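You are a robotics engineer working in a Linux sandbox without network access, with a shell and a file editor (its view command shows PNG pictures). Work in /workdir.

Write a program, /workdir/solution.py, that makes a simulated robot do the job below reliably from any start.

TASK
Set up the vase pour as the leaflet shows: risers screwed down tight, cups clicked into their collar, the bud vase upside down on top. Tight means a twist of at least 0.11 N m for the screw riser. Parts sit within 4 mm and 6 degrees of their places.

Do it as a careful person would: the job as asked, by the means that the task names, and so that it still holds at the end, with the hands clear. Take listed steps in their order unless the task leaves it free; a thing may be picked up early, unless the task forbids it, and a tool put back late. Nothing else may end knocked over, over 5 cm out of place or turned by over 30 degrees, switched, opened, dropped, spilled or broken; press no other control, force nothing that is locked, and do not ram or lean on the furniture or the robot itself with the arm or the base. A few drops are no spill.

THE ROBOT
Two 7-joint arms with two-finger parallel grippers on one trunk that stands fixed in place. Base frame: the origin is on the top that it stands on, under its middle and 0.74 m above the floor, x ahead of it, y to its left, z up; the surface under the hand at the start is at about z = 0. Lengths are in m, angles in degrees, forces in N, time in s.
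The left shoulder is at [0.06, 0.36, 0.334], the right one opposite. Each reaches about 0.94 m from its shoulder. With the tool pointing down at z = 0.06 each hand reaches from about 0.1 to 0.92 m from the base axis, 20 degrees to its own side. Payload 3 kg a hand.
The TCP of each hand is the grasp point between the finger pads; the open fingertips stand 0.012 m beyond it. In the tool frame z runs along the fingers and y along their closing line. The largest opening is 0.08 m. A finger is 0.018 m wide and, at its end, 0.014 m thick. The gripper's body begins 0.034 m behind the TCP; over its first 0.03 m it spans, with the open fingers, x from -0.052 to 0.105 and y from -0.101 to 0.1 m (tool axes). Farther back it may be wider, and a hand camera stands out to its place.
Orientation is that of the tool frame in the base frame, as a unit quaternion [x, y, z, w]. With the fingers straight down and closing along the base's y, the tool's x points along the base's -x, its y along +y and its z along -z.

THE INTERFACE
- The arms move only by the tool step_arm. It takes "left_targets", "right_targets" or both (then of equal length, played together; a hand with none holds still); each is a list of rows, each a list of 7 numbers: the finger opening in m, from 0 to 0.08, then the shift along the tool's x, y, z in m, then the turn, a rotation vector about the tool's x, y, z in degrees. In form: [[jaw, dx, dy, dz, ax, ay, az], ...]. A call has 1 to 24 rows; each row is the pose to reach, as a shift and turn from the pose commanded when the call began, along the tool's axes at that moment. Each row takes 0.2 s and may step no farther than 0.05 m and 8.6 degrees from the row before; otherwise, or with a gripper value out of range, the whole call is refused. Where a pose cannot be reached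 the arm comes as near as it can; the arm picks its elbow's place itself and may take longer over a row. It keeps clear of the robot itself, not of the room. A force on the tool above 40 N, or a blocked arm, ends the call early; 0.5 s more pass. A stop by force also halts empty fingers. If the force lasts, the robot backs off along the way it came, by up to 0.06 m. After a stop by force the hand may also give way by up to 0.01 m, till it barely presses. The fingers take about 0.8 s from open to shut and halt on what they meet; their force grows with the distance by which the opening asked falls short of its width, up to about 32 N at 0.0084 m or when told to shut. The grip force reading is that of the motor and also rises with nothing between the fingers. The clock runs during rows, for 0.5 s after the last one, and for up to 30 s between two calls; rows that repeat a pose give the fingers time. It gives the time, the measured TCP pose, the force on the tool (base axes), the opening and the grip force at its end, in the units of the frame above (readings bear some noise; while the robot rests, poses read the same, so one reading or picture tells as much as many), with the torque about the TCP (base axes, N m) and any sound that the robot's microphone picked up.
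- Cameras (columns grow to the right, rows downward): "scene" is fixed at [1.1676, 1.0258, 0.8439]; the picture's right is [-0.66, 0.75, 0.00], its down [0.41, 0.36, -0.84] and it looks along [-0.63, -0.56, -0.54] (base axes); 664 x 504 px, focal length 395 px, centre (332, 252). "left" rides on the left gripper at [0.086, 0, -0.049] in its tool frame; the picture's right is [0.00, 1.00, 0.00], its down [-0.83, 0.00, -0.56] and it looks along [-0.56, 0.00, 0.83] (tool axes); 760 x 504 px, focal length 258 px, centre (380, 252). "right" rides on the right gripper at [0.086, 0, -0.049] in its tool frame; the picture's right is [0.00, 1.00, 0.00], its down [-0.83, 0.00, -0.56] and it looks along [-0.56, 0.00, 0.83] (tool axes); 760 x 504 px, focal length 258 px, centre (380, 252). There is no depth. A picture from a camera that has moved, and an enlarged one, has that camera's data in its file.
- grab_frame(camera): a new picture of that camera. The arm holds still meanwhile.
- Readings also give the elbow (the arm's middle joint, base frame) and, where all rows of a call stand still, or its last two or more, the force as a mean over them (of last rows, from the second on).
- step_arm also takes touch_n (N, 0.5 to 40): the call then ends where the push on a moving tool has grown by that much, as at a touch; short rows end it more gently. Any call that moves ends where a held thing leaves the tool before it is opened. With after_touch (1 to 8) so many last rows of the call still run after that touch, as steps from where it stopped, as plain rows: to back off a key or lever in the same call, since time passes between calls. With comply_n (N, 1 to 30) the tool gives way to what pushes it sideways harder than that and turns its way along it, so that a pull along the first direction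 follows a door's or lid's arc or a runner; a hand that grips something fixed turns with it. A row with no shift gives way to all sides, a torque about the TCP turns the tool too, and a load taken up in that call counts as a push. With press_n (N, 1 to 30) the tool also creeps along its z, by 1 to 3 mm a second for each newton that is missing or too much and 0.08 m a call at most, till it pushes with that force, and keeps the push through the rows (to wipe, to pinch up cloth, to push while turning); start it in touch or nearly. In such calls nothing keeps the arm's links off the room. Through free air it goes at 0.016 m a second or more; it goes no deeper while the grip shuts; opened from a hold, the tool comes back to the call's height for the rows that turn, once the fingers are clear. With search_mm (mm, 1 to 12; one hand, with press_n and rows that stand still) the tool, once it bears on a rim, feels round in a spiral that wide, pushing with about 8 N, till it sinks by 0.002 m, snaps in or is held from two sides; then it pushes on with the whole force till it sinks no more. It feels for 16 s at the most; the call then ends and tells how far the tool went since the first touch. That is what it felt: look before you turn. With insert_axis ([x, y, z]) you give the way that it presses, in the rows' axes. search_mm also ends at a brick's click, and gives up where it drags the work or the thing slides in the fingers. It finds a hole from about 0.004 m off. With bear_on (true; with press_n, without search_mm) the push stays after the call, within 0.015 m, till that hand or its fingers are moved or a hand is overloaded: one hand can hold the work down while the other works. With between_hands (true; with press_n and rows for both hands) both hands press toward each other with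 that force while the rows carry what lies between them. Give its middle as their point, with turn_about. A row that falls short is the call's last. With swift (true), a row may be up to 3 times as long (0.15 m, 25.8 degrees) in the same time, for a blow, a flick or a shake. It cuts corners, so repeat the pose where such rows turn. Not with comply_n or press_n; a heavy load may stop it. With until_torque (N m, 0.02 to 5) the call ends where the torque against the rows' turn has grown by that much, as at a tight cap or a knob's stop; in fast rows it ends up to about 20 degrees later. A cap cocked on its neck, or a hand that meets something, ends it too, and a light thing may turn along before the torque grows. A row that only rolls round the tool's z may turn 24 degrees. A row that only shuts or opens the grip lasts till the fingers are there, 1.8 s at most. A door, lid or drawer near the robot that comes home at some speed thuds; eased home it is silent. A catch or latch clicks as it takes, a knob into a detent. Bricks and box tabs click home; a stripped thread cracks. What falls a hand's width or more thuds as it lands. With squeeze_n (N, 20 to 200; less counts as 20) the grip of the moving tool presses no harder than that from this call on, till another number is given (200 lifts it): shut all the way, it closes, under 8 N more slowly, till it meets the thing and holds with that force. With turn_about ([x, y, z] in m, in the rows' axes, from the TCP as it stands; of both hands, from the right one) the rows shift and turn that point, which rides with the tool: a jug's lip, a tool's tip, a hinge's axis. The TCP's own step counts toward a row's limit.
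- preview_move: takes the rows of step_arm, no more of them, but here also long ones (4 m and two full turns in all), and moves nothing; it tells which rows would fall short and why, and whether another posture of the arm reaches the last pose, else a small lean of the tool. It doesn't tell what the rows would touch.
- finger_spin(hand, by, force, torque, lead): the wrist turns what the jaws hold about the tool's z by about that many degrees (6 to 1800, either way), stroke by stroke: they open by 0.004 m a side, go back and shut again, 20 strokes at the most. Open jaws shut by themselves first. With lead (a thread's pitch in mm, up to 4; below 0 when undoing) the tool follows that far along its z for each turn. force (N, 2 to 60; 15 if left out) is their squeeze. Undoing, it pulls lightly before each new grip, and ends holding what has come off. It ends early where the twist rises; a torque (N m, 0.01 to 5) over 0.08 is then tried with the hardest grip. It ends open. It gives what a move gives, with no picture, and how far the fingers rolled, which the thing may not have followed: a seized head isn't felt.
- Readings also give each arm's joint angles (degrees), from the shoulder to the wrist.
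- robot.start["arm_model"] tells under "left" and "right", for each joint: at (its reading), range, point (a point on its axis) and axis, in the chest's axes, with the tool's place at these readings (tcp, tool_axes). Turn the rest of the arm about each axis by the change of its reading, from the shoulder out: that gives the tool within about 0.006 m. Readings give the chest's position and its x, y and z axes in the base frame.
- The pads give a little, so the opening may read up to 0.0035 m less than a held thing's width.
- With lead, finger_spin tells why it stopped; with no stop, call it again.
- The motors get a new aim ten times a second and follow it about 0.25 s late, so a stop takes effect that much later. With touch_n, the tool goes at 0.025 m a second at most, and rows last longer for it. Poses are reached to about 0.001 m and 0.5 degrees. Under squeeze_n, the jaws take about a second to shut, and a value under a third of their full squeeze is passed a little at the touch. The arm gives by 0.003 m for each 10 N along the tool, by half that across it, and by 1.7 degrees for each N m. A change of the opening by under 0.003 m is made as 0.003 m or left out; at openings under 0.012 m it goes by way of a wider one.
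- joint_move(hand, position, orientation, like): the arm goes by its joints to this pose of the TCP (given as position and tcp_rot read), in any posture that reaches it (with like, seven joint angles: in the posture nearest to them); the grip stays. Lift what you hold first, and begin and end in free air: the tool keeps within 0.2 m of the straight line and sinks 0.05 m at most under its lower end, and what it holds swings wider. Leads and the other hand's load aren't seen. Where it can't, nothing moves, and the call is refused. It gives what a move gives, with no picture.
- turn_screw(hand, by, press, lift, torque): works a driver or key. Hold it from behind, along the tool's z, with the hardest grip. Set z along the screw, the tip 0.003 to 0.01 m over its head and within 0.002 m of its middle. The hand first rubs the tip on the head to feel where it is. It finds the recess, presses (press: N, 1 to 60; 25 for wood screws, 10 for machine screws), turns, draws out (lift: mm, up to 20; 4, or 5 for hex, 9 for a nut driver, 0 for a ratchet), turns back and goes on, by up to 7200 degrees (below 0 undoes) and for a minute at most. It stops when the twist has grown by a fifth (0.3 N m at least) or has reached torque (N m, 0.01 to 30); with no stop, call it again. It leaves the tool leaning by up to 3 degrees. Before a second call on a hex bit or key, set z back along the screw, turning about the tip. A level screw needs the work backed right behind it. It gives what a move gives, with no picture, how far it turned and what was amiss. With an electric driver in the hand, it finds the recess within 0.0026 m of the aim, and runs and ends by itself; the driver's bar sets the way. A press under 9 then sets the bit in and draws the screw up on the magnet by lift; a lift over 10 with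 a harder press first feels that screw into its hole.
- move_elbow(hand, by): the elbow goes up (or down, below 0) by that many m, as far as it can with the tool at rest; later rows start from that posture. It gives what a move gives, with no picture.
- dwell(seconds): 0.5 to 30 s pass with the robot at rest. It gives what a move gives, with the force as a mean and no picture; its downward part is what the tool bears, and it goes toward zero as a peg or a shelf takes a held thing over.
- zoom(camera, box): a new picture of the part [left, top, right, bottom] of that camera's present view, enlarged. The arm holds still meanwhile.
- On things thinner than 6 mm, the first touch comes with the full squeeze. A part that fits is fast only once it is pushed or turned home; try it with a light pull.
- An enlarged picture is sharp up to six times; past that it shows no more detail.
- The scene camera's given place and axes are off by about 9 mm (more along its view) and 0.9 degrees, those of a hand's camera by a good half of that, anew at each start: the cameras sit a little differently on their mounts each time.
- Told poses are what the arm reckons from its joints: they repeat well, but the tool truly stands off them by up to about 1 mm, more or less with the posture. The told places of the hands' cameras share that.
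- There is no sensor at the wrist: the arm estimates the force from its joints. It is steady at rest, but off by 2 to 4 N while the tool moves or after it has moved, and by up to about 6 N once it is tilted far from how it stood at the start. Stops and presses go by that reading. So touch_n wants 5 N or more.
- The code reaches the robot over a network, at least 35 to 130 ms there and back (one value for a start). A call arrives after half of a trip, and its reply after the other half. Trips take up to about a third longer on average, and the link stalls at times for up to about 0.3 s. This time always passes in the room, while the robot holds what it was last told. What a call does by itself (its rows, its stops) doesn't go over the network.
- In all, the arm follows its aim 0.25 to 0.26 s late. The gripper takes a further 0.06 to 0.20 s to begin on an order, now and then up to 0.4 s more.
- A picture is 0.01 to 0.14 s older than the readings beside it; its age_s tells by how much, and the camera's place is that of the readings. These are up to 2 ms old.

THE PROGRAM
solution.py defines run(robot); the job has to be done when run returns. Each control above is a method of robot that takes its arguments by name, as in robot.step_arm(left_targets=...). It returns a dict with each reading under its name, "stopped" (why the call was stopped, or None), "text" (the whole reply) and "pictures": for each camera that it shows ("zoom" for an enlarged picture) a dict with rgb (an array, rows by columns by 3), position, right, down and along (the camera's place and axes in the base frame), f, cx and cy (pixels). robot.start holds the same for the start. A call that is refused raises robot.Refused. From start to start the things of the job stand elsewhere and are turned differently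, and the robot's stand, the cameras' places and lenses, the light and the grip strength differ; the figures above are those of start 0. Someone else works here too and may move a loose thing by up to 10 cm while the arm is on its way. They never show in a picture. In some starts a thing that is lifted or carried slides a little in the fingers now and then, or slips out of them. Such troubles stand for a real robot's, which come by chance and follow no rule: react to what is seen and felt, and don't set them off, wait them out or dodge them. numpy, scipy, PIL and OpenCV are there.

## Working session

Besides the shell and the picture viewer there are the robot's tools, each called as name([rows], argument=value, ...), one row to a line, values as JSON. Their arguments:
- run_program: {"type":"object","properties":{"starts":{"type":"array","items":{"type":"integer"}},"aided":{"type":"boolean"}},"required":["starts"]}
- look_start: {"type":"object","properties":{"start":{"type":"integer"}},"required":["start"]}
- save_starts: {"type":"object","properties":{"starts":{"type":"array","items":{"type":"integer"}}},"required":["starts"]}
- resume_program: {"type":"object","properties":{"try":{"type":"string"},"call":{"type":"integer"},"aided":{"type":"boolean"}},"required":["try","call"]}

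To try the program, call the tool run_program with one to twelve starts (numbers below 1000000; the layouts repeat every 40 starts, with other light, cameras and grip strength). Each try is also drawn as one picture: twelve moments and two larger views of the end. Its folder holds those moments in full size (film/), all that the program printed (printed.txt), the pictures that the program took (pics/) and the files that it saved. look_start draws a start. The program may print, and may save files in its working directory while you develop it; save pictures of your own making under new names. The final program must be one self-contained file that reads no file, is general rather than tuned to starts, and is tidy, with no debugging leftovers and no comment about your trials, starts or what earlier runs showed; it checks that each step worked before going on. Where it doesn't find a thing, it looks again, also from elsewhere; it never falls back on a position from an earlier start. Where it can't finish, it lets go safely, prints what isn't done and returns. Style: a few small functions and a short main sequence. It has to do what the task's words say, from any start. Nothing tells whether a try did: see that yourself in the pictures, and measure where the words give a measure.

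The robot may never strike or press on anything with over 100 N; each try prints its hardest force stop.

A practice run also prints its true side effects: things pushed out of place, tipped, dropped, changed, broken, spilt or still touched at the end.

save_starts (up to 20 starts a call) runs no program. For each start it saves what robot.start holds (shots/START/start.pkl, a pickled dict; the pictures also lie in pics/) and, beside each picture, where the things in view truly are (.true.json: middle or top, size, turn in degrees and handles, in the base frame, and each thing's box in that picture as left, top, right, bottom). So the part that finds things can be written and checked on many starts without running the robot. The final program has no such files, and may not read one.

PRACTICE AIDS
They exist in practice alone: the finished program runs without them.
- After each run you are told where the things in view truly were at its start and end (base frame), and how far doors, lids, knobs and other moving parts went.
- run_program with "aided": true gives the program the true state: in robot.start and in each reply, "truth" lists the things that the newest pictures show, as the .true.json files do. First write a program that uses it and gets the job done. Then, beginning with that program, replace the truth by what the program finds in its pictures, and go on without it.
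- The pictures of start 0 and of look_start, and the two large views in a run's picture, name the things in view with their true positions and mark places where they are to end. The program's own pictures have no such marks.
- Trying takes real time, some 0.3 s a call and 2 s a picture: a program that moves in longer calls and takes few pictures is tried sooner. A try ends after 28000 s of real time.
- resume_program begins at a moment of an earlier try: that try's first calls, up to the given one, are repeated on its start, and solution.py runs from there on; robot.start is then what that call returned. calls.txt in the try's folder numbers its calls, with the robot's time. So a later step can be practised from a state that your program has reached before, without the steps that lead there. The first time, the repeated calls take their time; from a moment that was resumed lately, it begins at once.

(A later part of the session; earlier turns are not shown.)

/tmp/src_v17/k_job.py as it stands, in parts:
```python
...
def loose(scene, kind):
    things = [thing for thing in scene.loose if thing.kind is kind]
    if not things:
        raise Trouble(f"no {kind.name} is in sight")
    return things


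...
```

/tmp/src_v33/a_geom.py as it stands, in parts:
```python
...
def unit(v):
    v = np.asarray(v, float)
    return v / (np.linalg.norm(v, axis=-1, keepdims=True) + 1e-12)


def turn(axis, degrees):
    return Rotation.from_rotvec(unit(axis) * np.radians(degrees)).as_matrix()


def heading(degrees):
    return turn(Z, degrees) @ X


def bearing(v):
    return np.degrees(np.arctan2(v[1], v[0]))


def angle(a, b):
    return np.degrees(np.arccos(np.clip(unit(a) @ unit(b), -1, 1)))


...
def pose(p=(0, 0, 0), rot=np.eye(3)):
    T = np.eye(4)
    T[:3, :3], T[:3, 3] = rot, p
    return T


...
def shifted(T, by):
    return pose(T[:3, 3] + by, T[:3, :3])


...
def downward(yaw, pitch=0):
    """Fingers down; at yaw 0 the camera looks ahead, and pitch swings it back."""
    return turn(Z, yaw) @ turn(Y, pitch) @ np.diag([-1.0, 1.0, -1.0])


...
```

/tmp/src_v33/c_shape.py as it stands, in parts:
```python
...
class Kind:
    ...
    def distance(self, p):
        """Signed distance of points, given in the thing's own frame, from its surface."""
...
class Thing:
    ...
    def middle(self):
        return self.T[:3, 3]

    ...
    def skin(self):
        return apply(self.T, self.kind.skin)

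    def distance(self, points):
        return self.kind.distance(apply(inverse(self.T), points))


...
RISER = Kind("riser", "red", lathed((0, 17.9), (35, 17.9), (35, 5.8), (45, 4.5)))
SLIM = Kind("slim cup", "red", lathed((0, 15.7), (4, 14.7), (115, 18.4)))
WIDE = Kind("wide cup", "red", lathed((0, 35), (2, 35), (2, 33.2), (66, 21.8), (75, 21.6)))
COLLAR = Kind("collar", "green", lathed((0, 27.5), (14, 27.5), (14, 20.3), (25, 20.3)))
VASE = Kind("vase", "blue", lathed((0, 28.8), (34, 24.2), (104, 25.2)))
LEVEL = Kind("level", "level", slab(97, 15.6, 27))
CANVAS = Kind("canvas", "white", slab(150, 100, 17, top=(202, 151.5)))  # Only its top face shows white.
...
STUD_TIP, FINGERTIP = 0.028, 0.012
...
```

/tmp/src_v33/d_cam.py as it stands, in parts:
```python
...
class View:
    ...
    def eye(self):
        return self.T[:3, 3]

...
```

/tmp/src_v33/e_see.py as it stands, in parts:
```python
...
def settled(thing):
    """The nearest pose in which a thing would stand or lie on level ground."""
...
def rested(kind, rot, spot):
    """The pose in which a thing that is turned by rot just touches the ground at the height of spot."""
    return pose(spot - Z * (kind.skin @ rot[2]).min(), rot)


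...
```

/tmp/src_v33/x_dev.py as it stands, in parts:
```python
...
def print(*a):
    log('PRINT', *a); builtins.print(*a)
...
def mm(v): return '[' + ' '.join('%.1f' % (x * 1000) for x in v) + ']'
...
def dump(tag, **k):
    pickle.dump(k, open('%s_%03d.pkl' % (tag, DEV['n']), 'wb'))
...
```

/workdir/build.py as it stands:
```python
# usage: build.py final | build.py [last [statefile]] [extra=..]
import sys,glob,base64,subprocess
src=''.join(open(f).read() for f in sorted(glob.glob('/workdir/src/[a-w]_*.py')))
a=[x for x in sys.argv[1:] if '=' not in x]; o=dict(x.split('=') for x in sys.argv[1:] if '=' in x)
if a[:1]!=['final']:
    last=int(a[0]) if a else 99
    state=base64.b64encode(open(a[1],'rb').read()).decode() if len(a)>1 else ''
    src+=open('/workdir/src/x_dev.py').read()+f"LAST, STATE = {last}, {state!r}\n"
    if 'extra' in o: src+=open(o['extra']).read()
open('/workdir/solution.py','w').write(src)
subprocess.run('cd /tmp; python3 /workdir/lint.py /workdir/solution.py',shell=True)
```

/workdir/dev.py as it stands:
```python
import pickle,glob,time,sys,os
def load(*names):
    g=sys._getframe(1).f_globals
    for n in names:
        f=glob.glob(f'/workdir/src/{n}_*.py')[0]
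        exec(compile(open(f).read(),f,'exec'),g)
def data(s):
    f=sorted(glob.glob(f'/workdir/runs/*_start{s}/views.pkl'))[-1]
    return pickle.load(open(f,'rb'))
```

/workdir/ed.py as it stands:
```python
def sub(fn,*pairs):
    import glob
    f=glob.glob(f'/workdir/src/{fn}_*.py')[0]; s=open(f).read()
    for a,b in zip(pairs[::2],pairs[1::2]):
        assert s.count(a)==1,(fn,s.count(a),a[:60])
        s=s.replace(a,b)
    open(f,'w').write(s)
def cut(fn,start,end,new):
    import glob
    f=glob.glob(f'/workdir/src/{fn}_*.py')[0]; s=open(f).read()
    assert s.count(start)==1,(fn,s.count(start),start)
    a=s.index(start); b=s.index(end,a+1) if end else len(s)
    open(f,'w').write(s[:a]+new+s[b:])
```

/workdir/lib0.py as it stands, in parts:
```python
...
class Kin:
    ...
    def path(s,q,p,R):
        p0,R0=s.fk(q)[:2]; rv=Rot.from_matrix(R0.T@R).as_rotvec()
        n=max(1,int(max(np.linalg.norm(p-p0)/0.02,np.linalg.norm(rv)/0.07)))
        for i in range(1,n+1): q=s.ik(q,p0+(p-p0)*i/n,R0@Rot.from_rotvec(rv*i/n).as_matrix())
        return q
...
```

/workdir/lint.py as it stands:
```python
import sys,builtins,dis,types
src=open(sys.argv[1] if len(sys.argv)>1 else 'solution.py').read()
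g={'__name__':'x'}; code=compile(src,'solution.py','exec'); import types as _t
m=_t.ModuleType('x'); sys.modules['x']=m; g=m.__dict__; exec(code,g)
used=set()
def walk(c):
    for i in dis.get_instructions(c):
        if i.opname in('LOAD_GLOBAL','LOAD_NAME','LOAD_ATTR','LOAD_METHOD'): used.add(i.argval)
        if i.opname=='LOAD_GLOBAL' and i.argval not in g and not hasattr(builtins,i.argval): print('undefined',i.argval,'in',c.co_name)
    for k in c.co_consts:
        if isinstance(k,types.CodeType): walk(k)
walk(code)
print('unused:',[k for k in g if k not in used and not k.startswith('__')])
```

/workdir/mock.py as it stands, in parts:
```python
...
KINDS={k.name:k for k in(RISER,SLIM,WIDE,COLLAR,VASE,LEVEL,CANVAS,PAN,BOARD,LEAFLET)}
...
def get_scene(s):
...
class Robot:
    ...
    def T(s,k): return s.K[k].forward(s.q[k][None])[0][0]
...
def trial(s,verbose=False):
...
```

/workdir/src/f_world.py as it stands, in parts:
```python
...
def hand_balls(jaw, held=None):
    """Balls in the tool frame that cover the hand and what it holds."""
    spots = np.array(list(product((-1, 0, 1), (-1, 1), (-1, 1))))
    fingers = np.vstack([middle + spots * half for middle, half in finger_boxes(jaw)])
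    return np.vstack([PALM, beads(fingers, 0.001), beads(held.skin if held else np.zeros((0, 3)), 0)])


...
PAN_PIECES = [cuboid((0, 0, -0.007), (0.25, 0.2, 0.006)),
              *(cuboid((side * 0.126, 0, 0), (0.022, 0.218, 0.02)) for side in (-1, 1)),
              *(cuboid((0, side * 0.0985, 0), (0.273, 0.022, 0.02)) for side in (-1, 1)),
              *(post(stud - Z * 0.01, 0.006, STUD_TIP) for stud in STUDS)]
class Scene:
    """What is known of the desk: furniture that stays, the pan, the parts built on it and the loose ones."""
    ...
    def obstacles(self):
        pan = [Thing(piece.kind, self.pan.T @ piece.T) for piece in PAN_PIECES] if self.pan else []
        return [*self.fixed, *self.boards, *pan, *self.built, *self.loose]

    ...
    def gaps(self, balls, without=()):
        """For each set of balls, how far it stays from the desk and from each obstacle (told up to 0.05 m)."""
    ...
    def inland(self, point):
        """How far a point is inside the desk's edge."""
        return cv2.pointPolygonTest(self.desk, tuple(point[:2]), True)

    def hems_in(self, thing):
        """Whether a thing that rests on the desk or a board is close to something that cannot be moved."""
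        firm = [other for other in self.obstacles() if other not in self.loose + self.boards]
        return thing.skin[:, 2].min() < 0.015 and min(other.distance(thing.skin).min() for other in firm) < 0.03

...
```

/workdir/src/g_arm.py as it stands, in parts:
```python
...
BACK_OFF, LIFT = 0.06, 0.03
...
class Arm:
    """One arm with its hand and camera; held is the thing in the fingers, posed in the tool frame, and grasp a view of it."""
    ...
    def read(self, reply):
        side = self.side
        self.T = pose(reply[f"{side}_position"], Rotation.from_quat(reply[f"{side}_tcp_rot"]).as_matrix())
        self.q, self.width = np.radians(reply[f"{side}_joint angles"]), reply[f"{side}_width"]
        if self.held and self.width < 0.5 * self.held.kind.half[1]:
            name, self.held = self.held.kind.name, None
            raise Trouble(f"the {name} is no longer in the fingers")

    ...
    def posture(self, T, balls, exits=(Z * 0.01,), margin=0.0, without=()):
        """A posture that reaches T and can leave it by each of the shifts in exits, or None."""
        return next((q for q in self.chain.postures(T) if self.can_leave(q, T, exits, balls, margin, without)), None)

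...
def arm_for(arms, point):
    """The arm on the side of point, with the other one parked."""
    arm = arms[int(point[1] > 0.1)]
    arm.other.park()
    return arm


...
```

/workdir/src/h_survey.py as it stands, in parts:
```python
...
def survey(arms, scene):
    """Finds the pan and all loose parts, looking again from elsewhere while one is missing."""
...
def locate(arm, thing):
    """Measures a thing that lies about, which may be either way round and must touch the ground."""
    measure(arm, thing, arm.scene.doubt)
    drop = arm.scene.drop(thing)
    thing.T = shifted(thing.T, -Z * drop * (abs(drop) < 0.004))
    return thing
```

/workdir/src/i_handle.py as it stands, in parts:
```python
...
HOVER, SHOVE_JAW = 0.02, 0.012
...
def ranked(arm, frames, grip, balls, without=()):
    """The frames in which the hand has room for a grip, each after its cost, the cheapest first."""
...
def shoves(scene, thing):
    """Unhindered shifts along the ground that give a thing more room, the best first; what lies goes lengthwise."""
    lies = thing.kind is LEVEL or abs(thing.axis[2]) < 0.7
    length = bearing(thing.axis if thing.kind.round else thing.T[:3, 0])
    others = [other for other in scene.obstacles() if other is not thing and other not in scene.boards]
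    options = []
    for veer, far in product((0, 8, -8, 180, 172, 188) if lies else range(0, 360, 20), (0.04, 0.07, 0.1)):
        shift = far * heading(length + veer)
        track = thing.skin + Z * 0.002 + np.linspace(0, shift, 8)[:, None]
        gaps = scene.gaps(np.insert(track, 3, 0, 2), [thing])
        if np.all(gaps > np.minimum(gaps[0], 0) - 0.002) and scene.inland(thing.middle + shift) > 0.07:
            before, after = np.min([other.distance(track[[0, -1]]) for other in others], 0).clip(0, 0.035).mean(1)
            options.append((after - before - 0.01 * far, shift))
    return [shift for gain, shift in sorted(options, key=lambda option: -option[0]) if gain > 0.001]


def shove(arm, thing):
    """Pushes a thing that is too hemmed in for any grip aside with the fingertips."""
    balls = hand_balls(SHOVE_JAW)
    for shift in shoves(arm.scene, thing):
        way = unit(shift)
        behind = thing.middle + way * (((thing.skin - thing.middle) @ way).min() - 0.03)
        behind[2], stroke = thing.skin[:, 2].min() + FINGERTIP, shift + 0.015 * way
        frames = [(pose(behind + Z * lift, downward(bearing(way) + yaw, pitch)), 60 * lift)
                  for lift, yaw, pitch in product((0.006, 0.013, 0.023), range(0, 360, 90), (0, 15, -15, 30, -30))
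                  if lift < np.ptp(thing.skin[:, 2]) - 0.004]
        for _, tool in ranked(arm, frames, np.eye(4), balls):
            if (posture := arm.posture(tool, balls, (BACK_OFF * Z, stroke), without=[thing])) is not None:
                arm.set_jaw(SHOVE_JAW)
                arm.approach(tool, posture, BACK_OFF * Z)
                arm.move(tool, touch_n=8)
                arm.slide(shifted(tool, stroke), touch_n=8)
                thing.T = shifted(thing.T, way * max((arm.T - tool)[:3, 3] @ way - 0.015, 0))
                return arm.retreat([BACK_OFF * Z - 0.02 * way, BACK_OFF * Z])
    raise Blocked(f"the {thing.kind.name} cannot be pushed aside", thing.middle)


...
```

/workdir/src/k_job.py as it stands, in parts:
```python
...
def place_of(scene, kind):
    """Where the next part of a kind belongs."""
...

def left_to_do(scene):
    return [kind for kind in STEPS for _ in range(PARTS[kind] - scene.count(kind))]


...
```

```bash
cd /workdir; cat > t57.py <<'E'
import mock,sys,copy
from mock import *
rng=np.random.default_rng(int(sys.argv[1])); get0=mock.get_scene
ORDER=[RISER]*4+[CANVAS,LEVEL,WIDE,COLLAR,SLIM,VASE]
def tweak(s,kind,up):
    sc=get0(s)
    for t in [*sc.loose,sc.pan,*sc.boards]: t.kind=KINDS[t.kind.name]
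    n=ORDER.index(kind)+3*(kind is RISER)
    for k in ORDER[:n]:
        th=next(t for t in sc.loose if t.kind is k); th.T=place_of(sc,k)
        if k is RISER: th.T[2,3]=0.035
        sc.loose.remove(th); sc.built.append(th)
    th=next(t for t in sc.loose if t.kind is kind)
    for _ in range(500):
        side=rng.integers(4); gap=rng.uniform(0.001,0.015); yaw=bearing(sc.pan.T[:3,0])+90*side
        a=yaw+90+rng.uniform(-8,8)+180*rng.integers(2)
        rot=turn(Z,a)@(turn(X,90*up) if kind is LEVEL else turn(Y,90*up))
        th.T=settled(Thing(kind,pose((0,0,0),rot)))
        p=sc.pan.middle*(X+Y)+heading(yaw+90)*rng.uniform(-0.07,0.07)+heading(yaw)*0.2
        th.T=rested(kind,th.T[:3,:3],p)
        while min(o.distance(th.skin).min() for o in sc.obstacles() if o.kind in [q.kind for q in PAN_PIECES]+[CANVAS] and o not in sc.loose)>gap: th.T=shifted(th.T,-heading(yaw)*0.001)
        if sc.inland(th.middle)>0.04 and min(o.distance(th.skin).min() for o in sc.obstacles() if o is not th)>0: break
    else: return None
    print('==',s,kind.name,'up',up,'gap %.0f'%(gap*1000),th.middle.round(3),'pan',sc.pan.middle[:2].round(2),flush=True)
    G['left_to_do']=lambda scene:ORDER[len(scene.built):n+1]
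    return sc
for i in range(int(sys.argv[2])):
    s=int(rng.choice([*range(12),*range(20,32)])); kind,up=[(SLIM,1),(LEVEL,0),(LEVEL,1),(VASE,1),(RISER,1),(WIDE,1),(COLLAR,0)][i%7]
    sc=tweak(s,kind,up)
    if sc:
        mock.get_scene=lambda s:sc
        try: mock.trial(s)
        except Exception: traceback.print_exc(limit=-2)
E
(python3 t57.py 1 14 > o1.txt 2>&1 & python3 t57.py 2 14 > o2.txt 2>&1; wait); cat o1.txt o2.txt | uniq -c | cut -c5-170
```

```text
  1 == 11 slim cup up 1 gap 7 [ 0.644 -0.05   0.017] pan [ 0.51 -0.05]
  1 11 sim 56 s, calls 30, pics 10, cpu 3 built 9
  1 == 9 level up 0 gap 5 [0.658 0.169 0.013] pan [0.6  0.05]
  4 Setback: no room to handle the level
  1 Setback: nothing can be moved out of the way
  1 Setback: no room to handle the level
  1 Setback: nothing can be moved out of the way
  1 Setback: no room to handle the level
  1 Setback: nothing can be moved out of the way
  1 Not done: level
  1 9 sim 154 s, calls 79, pics 54, cpu 16 built 5
  1 == 9 level up 1 gap 4 [0.638 0.178 0.008] pan [0.6  0.05]
  1 Setback: no room to handle the level
  1       shove level [0.638 0.178 0.008] [0.569 0.189 0.008] tool [0.631 0.179 0.078] [-0.04 -0.26 -0.97] [-0.99  0.15 -0.  ] t 0.2
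  2 Setback: no room to handle the level
  1       shove level [0.569 0.189 0.008] [0.47  0.204 0.008] tool [0.552 0.191 0.078] [-0.04 -0.26 -0.97] [-0.99  0.15 -0.  ] t 0.2
  2 Setback: no room to handle the level
  1 9 sim 226 s, calls 124, pics 66, cpu 20 built 6
  1 == 26 vase up 1 gap 15 [ 0.636 -0.157  0.027] pan [ 0.6 -0. ]
  1 26 sim 65 s, calls 28, pics 10, cpu 4 built 10
  1 == 7 riser up 1 gap 5 [0.446 0.125 0.018] pan [0.59 0.06]
  1 Setback: no room to handle the riser
  1 7 sim 265 s, calls 53, pics 18, cpu 6 built 4
  1 == 31 wide cup up 1 gap 2 [0.559 0.143 0.027] pan [0.54 0.  ]
  1 31 sim 42 s, calls 21, pics 10, cpu 3 built 7
  1 == 8 collar up 0 gap 10 [0.747 0.037 0.012] pan [0.57 0.06]
  1 8 sim 64 s, calls 35, pics 10, cpu 2 built 8
  1 == 22 slim cup up 1 gap 8 [ 0.556 -0.106  0.017] pan [0.51 0.03]
  1 Setback: no room to handle the slim cup
  1       shove slim cup [ 0.556 -0.106  0.017] [ 0.655 -0.114  0.017] tool [ 0.561 -0.106  0.095] [ 0.04  0.5  -0.87] [-1.    0.08  0.  ] t 0.2
  1 22 sim 85 s, calls 46, pics 16, cpu 8 built 9
  1 == 1 level up 0 gap 12 [0.38  0.146 0.014] pan [0.46 0.03]
  1 Setback: no room to handle the level
  1       shove level [0.38  0.146 0.014] [0.34  0.146 0.014] tool [0.424 0.146 0.095] [-0.   -0.26 -0.97] [-1.  0.  0.] t 0.2
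  1 1 sim 61 s, calls 34, pics 16, cpu 4 built 6
  1 == 1 level up 1 gap 13 [0.625 0.032 0.008] pan [0.46 0.03]
  1 Setback: no room to handle the level
  1       shove level [0.625 0.032 0.008] [0.618 0.132 0.008] tool [0.622 0.067 0.078] [-0.26 -0.02 -0.97] [-0.07  1.   -0.  ] t 0.3
  1 1 sim 105 s, calls 57, pics 24, cpu 7 built 6
  1 == 30 vase up 1 gap 4 [ 0.649 -0.07   0.027] pan [0.6  0.08]
  1 30 sim 65 s, calls 30, pics 10, cpu 4 built 10
  1 == 27 riser up 1 gap 8 [0.652 0.052 0.018] pan [0.52 0.07]
  1 Setback: no room to handle the riser
  1 27 sim 283 s, calls 65, pics 26, cpu 7 built 4
  1 == 21 wide cup up 1 gap 1 [ 0.537 -0.129  0.027] pan [0.49 0.04]
  1 21 sim 46 s, calls 23, pics 10, cpu 2 built 7
  1 == 30 collar up 0 gap 10 [0.575 0.228 0.012] pan [0.6  0.08]
  1 30 sim 52 s, calls 29, pics 10, cpu 1 built 8
  1 == 28 slim cup up 1 gap 11 [ 0.622 -0.147  0.017] pan [0.65 0.02]
  1 28 sim 58 s, calls 31, pics 10, cpu 3 built 9
  1 == 1 level up 0 gap 7 [0.593 0.125 0.014] pan [0.46 0.03]
  1 1 sim 35 s, calls 19, pics 10, cpu 1 built 6
  1 == 28 level up 1 gap 13 [0.513 0.044 0.008] pan [0.65 0.02]
  1 Setback: no room to handle the level
  1       shove level [0.513 0.044 0.008] [0.511 0.144 0.008] tool [0.512 0.08  0.078] [ 0.26  0.01 -0.97] [-0.03  1.   -0.  ] t 0.3
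  1 28 sim 111 s, calls 60, pics 24, cpu 8 built 6
  1 == 24 vase up 1 gap 4 [ 0.702 -0.104  0.027] pan [ 0.56 -0.04]
  1 24 sim 67 s, calls 31, pics 10, cpu 5 built 10
  1 == 20 riser up 1 gap 15 [0.684 0.002 0.018] pan [0.54 0.01]
  1 Setback: no room to handle the riser
  1 20 sim 262 s, calls 52, pics 18, cpu 5 built 4
  1 == 26 wide cup up 1 gap 3 [ 0.619 -0.147  0.027] pan [ 0.6 -0. ]
  1 26 sim 45 s, calls 23, pics 10, cpu 2 built 7
  1 == 3 collar up 0 gap 1 [0.698 0.106 0.012] pan [0.56 0.06]
  1 3 sim 48 s, calls 27, pics 10, cpu 1 built 8
  1 == 0 slim cup up 1 gap 2 [0.679 0.078 0.017] pan [0.53 0.01]
  1 Setback: no room to handle the slim cup
  1 Setback: nothing can be moved out of the way
  1 Setback: no room to handle the slim cup
  1 Setback: nothing can be moved out of the way
  1 Setback: no room to handle the slim cup
  1 Setback: nothing can be moved out of the way
  1 Setback: no room to handle the slim cup
  1 Setback: nothing can be moved out of the way
  1 Setback: no room to handle the slim cup
  1 Not done: slim cup
  1 0 sim 68 s, calls 31, pics 28, cpu 19 built 8
  1 == 6 level up 0 gap 2 [0.581 0.071 0.014] pan [ 0.57 -0.05]
  6 Setback: no room to handle the level
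  1 Setback: nothing can be moved out of the way
  1 Setback: no room to handle the level
  1 Setback: nothing can be moved out of the way
  1 Not done: level
  1 6 sim 221 s, calls 112, pics 72, cpu 15 built 5
  1 == 8 level up 1 gap 3 [0.414 0.055 0.008] pan [0.57 0.06]
  4 Setback: no room to handle the level
  1 Setback: nothing can be moved out of the way
  1 Setback: no room to handle the level
  1 Setback: nothing can be moved out of the way
  1 Setback: no room to handle the level
  1 Setback: nothing can be moved out of the way
  1 Not done: level
  1 8 sim 167 s, calls 82, pics 54, cpu 16 built 5
  1 == 26 vase up 1 gap 10 [ 0.669 -0.148  0.027] pan [ 0.6 -0. ]
  1 26 sim 73 s, calls 33, pics 10, cpu 4 built 10
  1 == 29 riser up 1 gap 4 [ 0.31  -0.026  0.018] pan [0.44 0.02]
  1 Setback: no room to handle the riser
  1 29 sim 261 s, calls 53, pics 18, cpu 6 built 4
  1 == 24 wide cup up 1 gap 4 [0.502 0.13  0.027] pan [ 0.56 -0.04]
  1 24 sim 47 s, calls 24, pics 10, cpu 2 built 7
  1 == 24 collar up 0 gap 12 [0.708 0.027 0.012] pan [ 0.56 -0.04]
  1 24 sim 50 s, calls 28, pics 10, cpu 1 built 8
```

```bash
cd /workdir; cat > /tmp/e.py <<'E'
import sys; sys.path.insert(0,'/workdir')
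from ed import *
sub('i','''        if np.all(gaps > np.minimum(gaps[0], 0) - 0.002) and scene.inland(thing.middle + shift) > 0.07:''',
'''        if np.all(gaps > np.minimum(gaps[0], 0) - 0.002) and scene.inland(thing.middle + shift) > least_inland:''',
'''    options = []
    for veer, far in''','''    options, least_inland = [], min(0.07, scene.inland(thing.middle) - 0.005)
    for veer, far in''')
E
python3 /tmp/e.py; cat > t58.py <<'E'
import sys; sys.argv=sys.argv[:3]
src=open('t57.py').read().split('for i in range(int')[0]; exec(src)
want=[(9,'level',0),(6,'level',0),(8,'level',1),(0,'slim cup',1)]
for i in range(14):
    s=int(rng.choice([*range(12),*range(20,32)])); kind,up=[(SLIM,1),(LEVEL,0),(LEVEL,1),(VASE,1),(RISER,1),(WIDE,1),(COLLAR,0)][i%7]
    sc=tweak(s,kind,up)
    if (s,kind.name,up) in want:
        class R: start=pickle.load(open(f'shots/{s}/start.pkl','rb'))
        arms=[Arm(R,k,sc) for k in('right','left')]; arms[0].other,arms[1].other=arms[::-1]
        th=next(t for t in sc.loose if t.kind is kind); arm=arms[int(th.middle[1]>0.1)]
        print('   near',[(o.kind.name,o.middle.round(2).tolist(),round(o.distance(th.skin).min()*1000)) for o in sc.obstacles() if o is not th and o.distance(th.skin).min()<0.06], 'hems',sc.hems_in(th),'inland',sc.inland(th.middle))
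        balls=hand_balls(SHOVE_JAW)
        for shift in shoves(sc,th):
            way = unit(shift); thing=th
            behind = thing.middle + way * (((thing.skin - thing.middle) @ way).min() - 0.03)
            behind[2], stroke = thing.skin[:, 2].min() + FINGERTIP, shift + 0.015 * way
            frames = [(pose(behind + Z * lift, downward(bearing(way) + yaw, pitch)), 60 * lift)
                  for lift, yaw, pitch in product((0.006, 0.013, 0.023), range(0, 360, 90), (0, 15, -15, 30, -30))
                  if lift < np.ptp(thing.skin[:, 2]) - 0.004]
            rk=ranked(arm, frames, np.eye(4), balls)
            print('     shift',shift.round(3),len(rk),sum(arm.posture(tool, balls, (BACK_OFF * Z, stroke), without=[thing]) is not None for _,tool in rk))
E
python3 t58.py 1 14 2>&1 | grep -B1 -A8 near | grep -v "^==.*\(vase\|riser\|wide\|collar\)" | cut -c1-400; python3 t58.py 2 14 2>&1 | grep -B1 -A8 near | grep -v "^==.*\(vase\|riser\|wide\|collar\)"| cut -c1-400
```

```text
== 9 level up 0 gap 5 [0.658 0.169 0.013] pan [0.6  0.05]
   near [('obstacle', [0.6, 0.05, 0.0], 15), ('obstacle', [0.72, 0.04, 0.01], 16), ('obstacle', [0.6, 0.15, 0.01], 5), ('riser', [0.66, 0.08, 0.04], 59)] hems True inland 0.12231606245040894
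     shift [-0.097  0.024  0.   ] 0 0
     shift [-0.068  0.017  0.   ] 0 0
     shift [-0.039  0.01   0.   ] 0 0
     shift [0.04  0.002 0.   ] 0 0
== 9 level up 1 gap 4 [0.638 0.178 0.008] pan [0.6  0.05]
== 0 slim cup up 1 gap 2 [0.679 0.078 0.017] pan [0.53 0.01]
   near [('board', [0.53, 0.31, 0.0], 57), ('obstacle', [0.53, 0.01, 0.0], 16), ('obstacle', [0.64, 0.07, 0.01], 1), ('obstacle', [0.48, 0.1, 0.01], 40), ('obstacle', [0.57, -0.08, 0.01], 29), ('riser', [0.57, 0.07, 0.04], 58)] hems True inland 0.058591927935043926
== 6 level up 0 gap 2 [0.581 0.071 0.014] pan [ 0.57 -0.05]
   near [('board', [0.6, 0.25, 0.0], 45), ('obstacle', [0.57, -0.05, 0.0], 11), ('obstacle', [0.58, 0.05, 0.01], 1), ('riser', [0.51, -0.0, 0.04], 59), ('riser', [0.64, -0.02, 0.04], 58)] hems True inland 0.20852667093276978
     shift [-0.096  0.027  0.   ] 0 0
     shift [-0.067  0.019  0.   ] 0 0
     shift [0.1 0.  0. ] 0 0
     shift [0.07 0.   0.  ] 0 0
     shift [-0.038  0.011  0.   ] 0 0
     shift [-0.099  0.014  0.   ] 0 0
     shift [0.04 0.   0.  ] 0 0
     shift [-0.069  0.01   0.   ] 0 0
== 8 level up 1 gap 3 [0.414 0.055 0.008] pan [0.57 0.06]
   near [('leaflet', [0.29, 0.1, 0.13], 12), ('obstacle', [0.57, 0.06, 0.0], 15), ('obstacle', [0.45, 0.05, 0.01], 3), ('obstacle', [0.58, -0.04, 0.01], 48), ('obstacle', [0.56, 0.16, 0.01], 32), ('riser', [0.51, 0.09, 0.04], 60)] hems True inland 0.1253766915170796
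     shift [-0.001 -0.1    0.   ] 0 0
     shift [-0.   -0.07  0.  ] 0 0
     shift [0.001 0.1   0.   ] 0 0
     shift [-0.006 -0.04   0.   ] 0 0
     shift [-0.   -0.04  0.  ] 0 0
     shift [-0.01  -0.069  0.   ] 0 0
```

```bash
cd /workdir; cat > /tmp/e.py <<'E'
import sys; sys.path.insert(0,'/workdir')
from ed import *
cut('i','        frames = [(pose(behind + Z * lift','        for _, tool in ranked(arm, frames, np.eye(4)','''        frames = [(pose(behind + Z * lift + np.cross(Z, way) * aside, downward(bearing(way) + yaw, pitch)), 60 * (lift + abs(aside)))
                  for lift, aside in product((0.005, 0.012, 0.022), (0, 0.008, -0.008)) if lift < np.ptp(thing.skin[:, 2]) - 0.003
                  for yaw, pitch in product(range(0, 360, 90), range(-45, 46, 15))]
''')
E
python3 /tmp/e.py; (python3 t57.py 1 14 > o1.txt 2>&1 & python3 t57.py 2 14 > o2.txt 2>&1; wait); cat o1.txt o2.txt | uniq -c | cut -c5-170 | grep -v "vase\|wide\|collar\|riser\| sim "
```

```text
  1 == 11 slim cup up 1 gap 7 [ 0.644 -0.05   0.017] pan [ 0.51 -0.05]
  1 == 9 level up 0 gap 5 [0.658 0.169 0.013] pan [0.6  0.05]
  1 Setback: no room to handle the level
  1       shove level [0.658 0.169 0.013] [0.561 0.193 0.013] tool [0.644 0.181 0.094] [-0.06 -0.25 -0.97] [ 0.97 -0.24  0.  ] t 0.3
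  2 Setback: no room to handle the level
  1       shove level [0.561 0.193 0.013] [0.463 0.217 0.013] tool [0.528 0.209 0.084] [-0.06 -0.25 -0.97] [-0.97  0.24 -0.  ] t 0.3
  1 == 9 level up 1 gap 4 [0.638 0.178 0.008] pan [0.6  0.05]
  1 Setback: no room to handle the level
  1       shove level [0.638 0.178 0.008] [0.569 0.189 0.008] tool [0.633 0.187 0.077] [-0.04 -0.26 -0.97] [-0.99  0.15 -0.  ] t 0.5
  2 Setback: no room to handle the level
  1       shove level [0.569 0.189 0.008] [0.473 0.218 0.008] tool [0.556 0.201 0.084] [ 0. -0. -1.] [-0.96  0.29 -0.  ] t 0.2
  2 Setback: no room to handle the level
  1 == 22 slim cup up 1 gap 8 [ 0.556 -0.106  0.017] pan [0.51 0.03]
  1 Setback: no room to handle the slim cup
  1       shove slim cup [ 0.556 -0.106  0.017] [ 0.655 -0.114  0.017] tool [ 0.561 -0.106  0.094] [ 0.04  0.5  -0.87] [ 1.   -0.08 -0.  ] t 0.3
  1 == 1 level up 0 gap 12 [0.38  0.146 0.014] pan [0.46 0.03]
  1 Setback: no room to handle the level
  1       shove level [0.38  0.146 0.014] [0.34  0.146 0.014] tool [0.424 0.146 0.094] [-0.   -0.5  -0.87] [-1.  0. -0.] t 0.2
  1 == 1 level up 1 gap 13 [0.625 0.032 0.008] pan [0.46 0.03]
  1 Setback: no room to handle the level
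  1       shove level [0.625 0.032 0.008] [0.618 0.132 0.008] tool [0.624 0.047 0.084] [-0.  0. -1.] [-0.07  1.    0.  ] t 0.2
  1 == 28 slim cup up 1 gap 11 [ 0.622 -0.147  0.017] pan [0.65 0.02]
  1 == 1 level up 0 gap 7 [0.593 0.125 0.014] pan [0.46 0.03]
  1 == 28 level up 1 gap 13 [0.513 0.044 0.008] pan [0.65 0.02]
  1 Setback: no room to handle the level
  1       shove level [0.513 0.044 0.008] [0.497 0.142 0.008] tool [0.503 0.057 0.084] [ 0.26  0.04 -0.97] [-0.17  0.99 -0.  ] t 0.3
  1 == 0 slim cup up 1 gap 2 [0.679 0.078 0.017] pan [0.53 0.01]
  1 Setback: no room to handle the slim cup
  1 Setback: nothing can be moved out of the way
  1 Setback: no room to handle the slim cup
  1 Setback: nothing can be moved out of the way
  1 Setback: no room to handle the slim cup
  1 Setback: nothing can be moved out of the way
  1 Setback: no room to handle the slim cup
  1 Setback: nothing can be moved out of the way
  1 Setback: no room to handle the slim cup
  1 Not done: slim cup
  1 == 6 level up 0 gap 2 [0.581 0.071 0.014] pan [ 0.57 -0.05]
  1 Setback: no room to handle the level
  1       shove level [0.581 0.071 0.014] [0.485 0.098 0.014] tool [0.566 0.075 0.094] [-0.  0. -1.] [-0.96  0.27  0.  ] t 0.2
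  1 Setback: no room to handle the level
  1       shove level [0.485 0.098 0.014] [0.389 0.125 0.014] tool [0.468 0.095 0.094] [-0.  0. -1.] [-0.96  0.27  0.  ] t 1.6
  1 == 8 level up 1 gap 3 [0.414 0.055 0.008] pan [0.57 0.06]
  1 Setback: no room to handle the level
  1       shove level [0.414 0.055 0.008] [ 0.414 -0.015  0.008] tool [0.414 0.068 0.084] [ 0. -0. -1.] [-0.01 -1.    0.  ] t 0.6
  3 Setback: no room to handle the level
  1 Setback: nothing can be moved out of the way
  1 Setback: no room to handle the level
  1 Setback: nothing can be moved out of the way
  1 Setback: no room to handle the level
  1 Setback: nothing can be moved out of the way
  1 Not done: level
```

```bash
cd /workdir; cat > t58.py <<'E'
import sys; sys.argv=sys.argv[:3]
src=open('t57.py').read().split('for i in range(int')[0]; exec(src)
for i in range(8):
    s=int(rng.choice([*range(12),*range(20,32)])); kind,up=[(SLIM,1),(LEVEL,0),(LEVEL,1),(VASE,1),(RISER,1),(WIDE,1),(COLLAR,0)][i%7]
    sc=tweak(s,kind,up)
thing=next(t for t in sc.loose if t.kind is kind); scene=sc
print(sc.desk[:,0].round(2).tolist(), bearing(sc.pan.T[:3,0]))
length = bearing(thing.axis)
others = [other for other in scene.obstacles() if other is not thing and other not in scene.boards]
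for veer, far in product((0, 8, -8, 180, 172, 188), (0.04, 0.07, 0.1)):
        shift = far * heading(length + veer)
        track = thing.skin + Z * 0.002 + np.linspace(0, shift, 8)[:, None]
        gaps = scene.gaps(np.insert(track, 3, 0, 2), [thing])
        before, after = np.min([other.distance(track[[0, -1]]) for other in others], 0).clip(0, 0.035).mean(1)
        print(shift.round(3),(gaps-np.minimum(gaps[0], 0)).min().round(4),round(scene.inland(thing.middle + shift),3),round(after-before,4))
E
python3 t58.py 2 14 2>&1 | tail -20 | cut -c1-300
```

```text
== 0 slim cup up 1 gap 2 [0.679 0.078 0.017] pan [0.53 0.01]
[[0.7400000095367432, -0.10999999940395355], [0.7300000190734863, 0.6100000143051147], [0.4099999964237213, 0.6100000143051147], [0.3499999940395355, 0.46000000834465027], [0.30000001192092896, 0.28999999165534973], [0.25999999046325684, -0.18000000715255737], [0.25999999046325684, -0.25999999046325
[-0.023  0.033  0.   ] -0.0034 0.081 -0.0033
[-0.04   0.058  0.   ] -0.0038 0.097 -0.0057
[-0.057  0.082  0.   ] -0.0041 0.114 -0.0068
[-0.027  0.03   0.   ] -0.0067 0.085 -0.0071
[-0.047  0.052  0.   ] -0.0098 0.105 -0.0126
[-0.067  0.074  0.   ] -0.0098 0.125 -0.0136
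[-0.018  0.036  0.   ] 0.0014 0.076 0.0001
[-0.031  0.063  0.   ] -0.0007 0.089 0.0003
[-0.044  0.09   0.   ] -0.0041 0.102 -0.0005
[ 0.023 -0.033  0.   ] 0.0014 0.036 0.0027
[ 0.04  -0.058  0.   ] 0.0014 0.02 0.0049
[ 0.057 -0.082  0.   ] 0.0014 0.003 0.0062
[ 0.018 -0.036  0.   ] 0.0012 0.041 -0.0001
[ 0.031 -0.063  0.   ] 0.001 0.028 0.0012
[ 0.044 -0.09   0.   ] 0.0009 0.015 0.0025
[ 0.027 -0.03   0.   ] 0.0014 0.032 0.005
[ 0.047 -0.052  0.   ] 0.0014 0.012 0.0071
[ 0.067 -0.074  0.   ] 0.0014 -0.008 0.008
```

```bash
cd /workdir; cat > xshove.py <<'E'

def _run(robot):
    scene = Scene()
    arms = [Arm(robot, side, scene) for side in ("right", "left")]
    arms[0].other, arms[1].other = arms[::-1]
    survey(arms, scene)
    for kind in (SLIM, LEVEL, RISER, COLLAR):
        try:
            thing = next(t for t in scene.loose if t.kind is kind)
            arm = arm_for(arms, thing.middle)
            locate(arm, thing); a = thing.middle.copy()
            print(kind.name, 'at', mm(a), 'hemmed', scene.hems_in(thing))
            shove(arm, thing); b = thing.middle.copy()
            locate(arm, thing)
            print('   planned', mm(b - a), 'seen', mm(thing.middle - a), 'tilt %.0f' % angle(thing.axis, Z))
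        except Trouble as t:
            print('   trouble', t)
E
python3 build.py 99 extra=xshove.py
```

```text
unused: []
```

run_program(starts=[28,68,21,25], aided=true)

```text
start 28: the program ran to its end; ended at 133 s after 76 calls; force stops 0; side effects: none; picture: runs/035_start28/film.png
truly, at the start (base frame, m): drip pan middle [0.649, 0.025, 0.014], turned -89.0 degrees; white canvas middle [0.638, 0.311, 0.045], turned 91.0 degrees; pocket level middle [0.51, -0.236, 0.023], turned 4.0 degrees; wide cup middle [0.376, 0.381, 0.038], turned -39.0 degrees; bud vase middle [0.492, 0.354, 0.061], turned 91.0 degrees; screw riser middle [0.721, -0.25, 0.026], turned 149.0 degrees; screw riser middle [0.616, -0.38, 0.026], turned -108.0 degrees; screw riser middle [0.495, -0.285, 0.026], turned 18.0 degrees; screw riser middle [0.595, -0.295, 0.026], turned 175.0 degrees; cup collar middle [0.529, -0.365, 0.022], turned 170.0 degrees; slim cup middle [0.626, -0.134, 0.017], turned -83.0 degrees; parts board middle [0.582, -0.292, 0.005], turned 92.0 degrees; paint-stained t-shirt middle [0.34, -0.535, 0.054], its own corners (two of the hem, then the upper outer ends) [[0.319, -0.629, 0.002], [0.323, -0.592, 0.001], [0.418, -0.633, 0.021], [0.356, -0.63, 0.002]], the middle of its top edge [0.339, -0.486, 0.099], 12% lying open; parts board middle [0.588, 0.311, 0.025], turned 91.0 degrees; leaflet middle [0.256, -0.092, 0.133], turned 84.0 degrees
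truly, at the end (base frame, m): drip pan middle [0.649, 0.025, 0.014], turned -89.0 degrees; white canvas middle [0.638, 0.311, 0.045], turned 91.0 degrees; pocket level middle [0.574, -0.222, 0.023], turned 6.0 degrees; wide cup middle [0.376, 0.381, 0.038], turned -39.0 degrees; bud vase middle [0.492, 0.354, 0.061], turned 91.0 degrees; screw riser middle [0.721, -0.25, 0.026], turned 149.0 degrees; screw riser middle [0.616, -0.38, 0.026], turned -108.0 degrees; screw riser middle [0.495, -0.285, 0.026], turned 18.0 degrees; screw riser middle [0.595, -0.295, 0.026], turned 175.0 degrees; cup collar middle [0.529, -0.365, 0.022], turned 170.0 degrees; slim cup middle [0.539, -0.158, 0.017], turned -75.0 degrees; parts board middle [0.582, -0.292, 0.005], turned 92.0 degrees; leaflet middle [0.256, -0.092, 0.133], turned 84.0 degrees; paint-stained t-shirt middle [0.34, -0.535, 0.054], its own corners (two of the hem, then the upper outer ends) [[0.319, -0.629, 0.002], [0.323, -0.592, 0.001], [0.418, -0.633, 0.021], [0.356, -0.63, 0.002]], the middle of its top edge [0.339, -0.486, 0.099], 12% lying open; parts board middle [0.588, 0.311, 0.025], turned 91.0 degrees
slim cup at [627.6 -133.3 16.8] hemmed True
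   planned [-97.0 -23.3 0.0] seen [-87.2 -25.0 0.3] tilt 89
level at [510.2 -236.7 22.5] hemmed False
   planned [68.9 14.1 0.0] seen [64.6 14.5 0.0] tilt 0
riser at [722.2 -249.5 26.7] hemmed False
   trouble the riser cannot be pushed aside
collar at [530.1 -365.1 21.5] hemmed False
   trouble the collar cannot be pushed aside

start 68: the program ran to its end; ended at 135 s after 76 calls; force stops 0; side effects: none; picture: runs/035_start68/film.png
truly, at the start (base frame, m): drip pan middle [0.649, 0.025, 0.014], turned -89.0 degrees; white canvas middle [0.638, 0.311, 0.045], turned 91.0 degrees; pocket level middle [0.51, -0.237, 0.023], turned 4.0 degrees; wide cup middle [0.376, 0.381, 0.038], turned -39.0 degrees; bud vase middle [0.492, 0.354, 0.061], turned 91.0 degrees; screw riser middle [0.721, -0.25, 0.026], turned 149.0 degrees; screw riser middle [0.616, -0.381, 0.026], turned -108.0 degrees; screw riser middle [0.495, -0.285, 0.026], turned 18.0 degrees; screw riser middle [0.595, -0.295, 0.026], turned 175.0 degrees; cup collar middle [0.529, -0.365, 0.022], turned 170.0 degrees; slim cup middle [0.626, -0.134, 0.017], turned -83.0 degrees; parts board middle [0.588, 0.31, 0.025], turned 91.0 degrees; leaflet middle [0.256, -0.092, 0.133], turned 84.0 degrees; parts board middle [0.582, -0.293, 0.005], turned 92.0 degrees; paint-stained t-shirt middle [0.34, -0.535, 0.054], its own corners (two of the hem, then the upper outer ends) [[0.319, -0.629, 0.002], [0.323, -0.592, 0.001], [0.418, -0.634, 0.021], [0.356, -0.63, 0.002]], the middle of its top edge [0.339, -0.486, 0.099], 12% lying open
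truly, at the end (base frame, m): drip pan middle [0.649, 0.025, 0.014], turned -89.0 degrees; white canvas middle [0.638, 0.311, 0.045], turned 91.0 degrees; pocket level middle [0.573, -0.222, 0.023], turned 5.0 degrees; wide cup middle [0.376, 0.381, 0.038], turned -39.0 degrees; bud vase middle [0.492, 0.354, 0.061], turned 91.0 degrees; screw riser middle [0.721, -0.25, 0.026], turned 149.0 degrees; screw riser middle [0.616, -0.381, 0.026], turned -108.0 degrees; screw riser middle [0.495, -0.285, 0.026], turned 18.0 degrees; screw riser middle [0.595, -0.295, 0.026], turned 175.0 degrees; cup collar middle [0.529, -0.365, 0.022], turned 170.0 degrees; slim cup middle [0.538, -0.158, 0.017], turned -76.0 degrees; parts board middle [0.582, -0.293, 0.005], turned 92.0 degrees; leaflet middle [0.256, -0.092, 0.133], turned 84.0 degrees; paint-stained t-shirt middle [0.34, -0.535, 0.054], its own corners (two of the hem, then the upper outer ends) [[0.319, -0.629, 0.002], [0.323, -0.592, 0.001], [0.418, -0.634, 0.021], [0.356, -0.63, 0.002]], the middle of its top edge [0.339, -0.486, 0.099], 12% lying open; parts board middle [0.588, 0.31, 0.025], turned 91.0 degrees
slim cup at [626.4 -133.7 17.0] hemmed True
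   planned [-97.4 -23.2 0.0] seen [-89.1 -25.1 -0.1] tilt 89
level at [509.0 -236.9 22.5] hemmed False
   planned [68.5 13.8 0.0] seen [63.3 14.2 0.0] tilt 0
riser at [720.8 -249.8 26.6] hemmed False
   trouble the riser cannot be pushed aside
collar at [528.8 -365.2 21.5] hemmed False
   trouble the collar cannot be pushed aside

start 21: the program ran to its end; ended at 92 s after 56 calls; force stops 0; side effects: none; picture: runs/035_start21/film.png
truly, at the start (base frame, m): drip pan middle [0.492, 0.037, 0.014], turned 90.0 degrees; white canvas middle [0.58, 0.3, 0.045], turned 90.0 degrees; pocket level middle [0.56, -0.233, 0.023], turned -30.0 degrees; wide cup middle [0.395, 0.227, 0.047], turned -5.0 degrees; bud vase middle [0.305, 0.364, 0.052], turned -106.0 degrees; screw riser middle [0.655, -0.401, 0.026], turned -53.0 degrees; screw riser middle [0.632, -0.302, 0.032], turned 98.0 degrees; screw riser middle [0.461, -0.204, 0.021], turned -180.0 degrees; screw riser middle [0.568, -0.32, 0.026], turned -146.0 degrees; cup collar middle [0.654, -0.193, 0.018], turned -55.0 degrees; slim cup middle [0.451, -0.276, 0.026], turned -89.0 degrees; parts board middle [0.524, -0.323, 0.005], turned 98.0 degrees; parts board middle [0.53, 0.3, 0.025], turned 90.0 degrees; paint-stained t-shirt middle [0.29, -0.535, 0.054], its own corners (two of the hem, then the upper outer ends) [[0.269, -0.629, 0.002], [0.273, -0.592, 0.001], [0.368, -0.634, 0.021], [0.306, -0.63, 0.002]], the middle of its top edge [0.289, -0.486, 0.099], 12% lying open
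truly, at the end (base frame, m): drip pan middle [0.492, 0.037, 0.014], turned 90.0 degrees; white canvas middle [0.58, 0.3, 0.045], turned 90.0 degrees; pocket level middle [0.56, -0.233, 0.023], turned -30.0 degrees; wide cup middle [0.395, 0.227, 0.047], turned -5.0 degrees; bud vase middle [0.305, 0.364, 0.052], turned -106.0 degrees; screw riser middle [0.655, -0.401, 0.026], turned -53.0 degrees; screw riser middle [0.632, -0.302, 0.032], turned 98.0 degrees; screw riser middle [0.461, -0.204, 0.021], turned -180.0 degrees; screw riser middle [0.568, -0.32, 0.026], turned -146.0 degrees; cup collar middle [0.654, -0.193, 0.018], turned -55.0 degrees; slim cup middle [0.451, -0.276, 0.026], turned -89.0 degrees; parts board middle [0.524, -0.323, 0.005], turned 98.0 degrees; parts board middle [0.53, 0.3, 0.025], turned 90.0 degrees
slim cup at [451.3 -276.8 25.9] hemmed False
   trouble the slim cup cannot be pushed aside
level at [560.9 -233.5 22.5] hemmed False
   trouble the level cannot be pushed aside
riser at [654.4 -402.2 26.7] hemmed False
   trouble the riser cannot be pushed aside
collar at [654.7 -193.3 18.2] hemmed False
   trouble the collar cannot be pushed aside

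start 25: the program ran to its end; ended at 97 s after 56 calls; force stops 0; side effects: none; picture: runs/035_start25/film.png
truly, at the start (base frame, m): drip pan middle [0.532, -0.034, 0.014], turned 100.0 degrees; white canvas middle [0.641, 0.278, 0.045], turned 90.0 degrees; pocket level middle [0.507, -0.238, 0.023], turned -26.0 degrees; wide cup middle [0.372, 0.255, 0.038], turned -54.0 degrees; bud vase middle [0.473, 0.364, 0.061], turned 99.0 degrees; screw riser middle [0.624, -0.379, 0.026], turned 58.0 degrees; screw riser middle [0.738, -0.309, 0.017], turned 177.0 degrees; screw riser middle [0.518, -0.31, 0.026], turned 154.0 degrees; screw riser middle [0.672, -0.211, 0.017], turned 137.0 degrees; cup collar middle [0.539, -0.391, 0.022], turned 83.0 degrees; slim cup middle [0.634, -0.281, 0.026], turned 64.0 degrees; parts board middle [0.574, -0.344, 0.005], turned 86.0 degrees; parts board middle [0.591, 0.277, 0.025], turned 90.0 degrees; leaflet middle [0.254, -0.063, 0.133], turned 83.0 degrees; paint-stained t-shirt middle [0.34, -0.585, 0.054], its own corners (two of the hem, then the upper outer ends) [[0.319, -0.679, 0.002], [0.323, -0.642, 0.001], [0.418, -0.683, 0.021], [0.356, -0.68, 0.002]], the middle of its top edge [0.339, -0.536, 0.099], 12% lying open
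truly, at the end (base frame, m): drip pan middle [0.532, -0.034, 0.014], turned 100.0 degrees; white canvas middle [0.641, 0.278, 0.045], turned 90.0 degrees; pocket level middle [0.507, -0.238, 0.023], turned -26.0 degrees; wide cup middle [0.372, 0.255, 0.038], turned -54.0 degrees; bud vase middle [0.473, 0.364, 0.061], turned 99.0 degrees; screw riser middle [0.624, -0.379, 0.026], turned 58.0 degrees; screw riser middle [0.738, -0.309, 0.017], turned 177.0 degrees; screw riser middle [0.518, -0.31, 0.026], turned 154.0 degrees; screw riser middle [0.672, -0.211, 0.017], turned 137.0 degrees; cup collar middle [0.539, -0.391, 0.022], turned 83.0 degrees; slim cup middle [0.634, -0.281, 0.026], turned 64.0 degrees; parts board middle [0.574, -0.344, 0.005], turned 86.0 degrees; parts board middle [0.591, 0.277, 0.025], turned 90.0 degrees; leaflet middle [0.254, -0.063, 0.133], turned 83.0 degrees; paint-stained t-shirt middle [0.34, -0.585, 0.054], its own corners (two of the hem, then the upper outer ends) [[0.319, -0.679, 0.002], [0.323, -0.642, 0.001], [0.418, -0.683, 0.021], [0.356, -0.68, 0.002]], the middle of its top edge [0.339, -0.536, 0.099], 12% lying open; parts board middle [0.4, -0.31, -0.215], turned 90.0 degrees
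slim cup at [634.6 -281.0 25.9] hemmed False
   trouble the slim cup cannot be pushed aside
level at [507.1 -237.6 22.5] hemmed True
   trouble the level cannot be pushed aside
riser at [738.5 -308.9 17.9] hemmed False
   trouble the riser cannot be pushed aside
collar at [539.2 -390.7 21.5] hemmed False
   trouble the collar cannot be pushed aside
```

```bash
cd /workdir; cat > t59.py <<'E'
from mock import *
import mock
sc=get_scene(25); F=pickle.load(open('cache/fix25.pkl','rb'))
for t in [*sc.loose,sc.pan,*sc.boards]: t.kind=KINDS[t.kind.name]
for k in [RISER]*4+[CANVAS,LEVEL,WIDE,COLLAR,SLIM]:
    th=next(t for t in sc.loose if t.kind is k); th.T=place_of(sc,k)
    if k is RISER: th.T[2,3]=0.035
    sc.loose.remove(th); sc.built.append(th)
sc.loose[0].T=place_of(sc,VASE)
tt=lambda t:(t.kind.name,t.T,t.kind.half)
pickle.dump(dict(cam=[F['right'],F['left']],pan=sc.pan.T,desk=sc.desk,**{k:[tt(t) for t in getattr(sc,k)] for k in('fixed','boards','built','loose')}),open('/tmp/st25.pkl','wb'))
E
python3 t59.py; python3 build.py 99 /tmp/st25.pkl; (nohup bash -c "python3 mock.py 0 1 2 3 4 5 6 7 8 9 10 11 12 13 14 15 16 20 21 22 23 24 25 27 29 30 31" > mo.txt 2>&1 &)
```

```text
unused: []
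```

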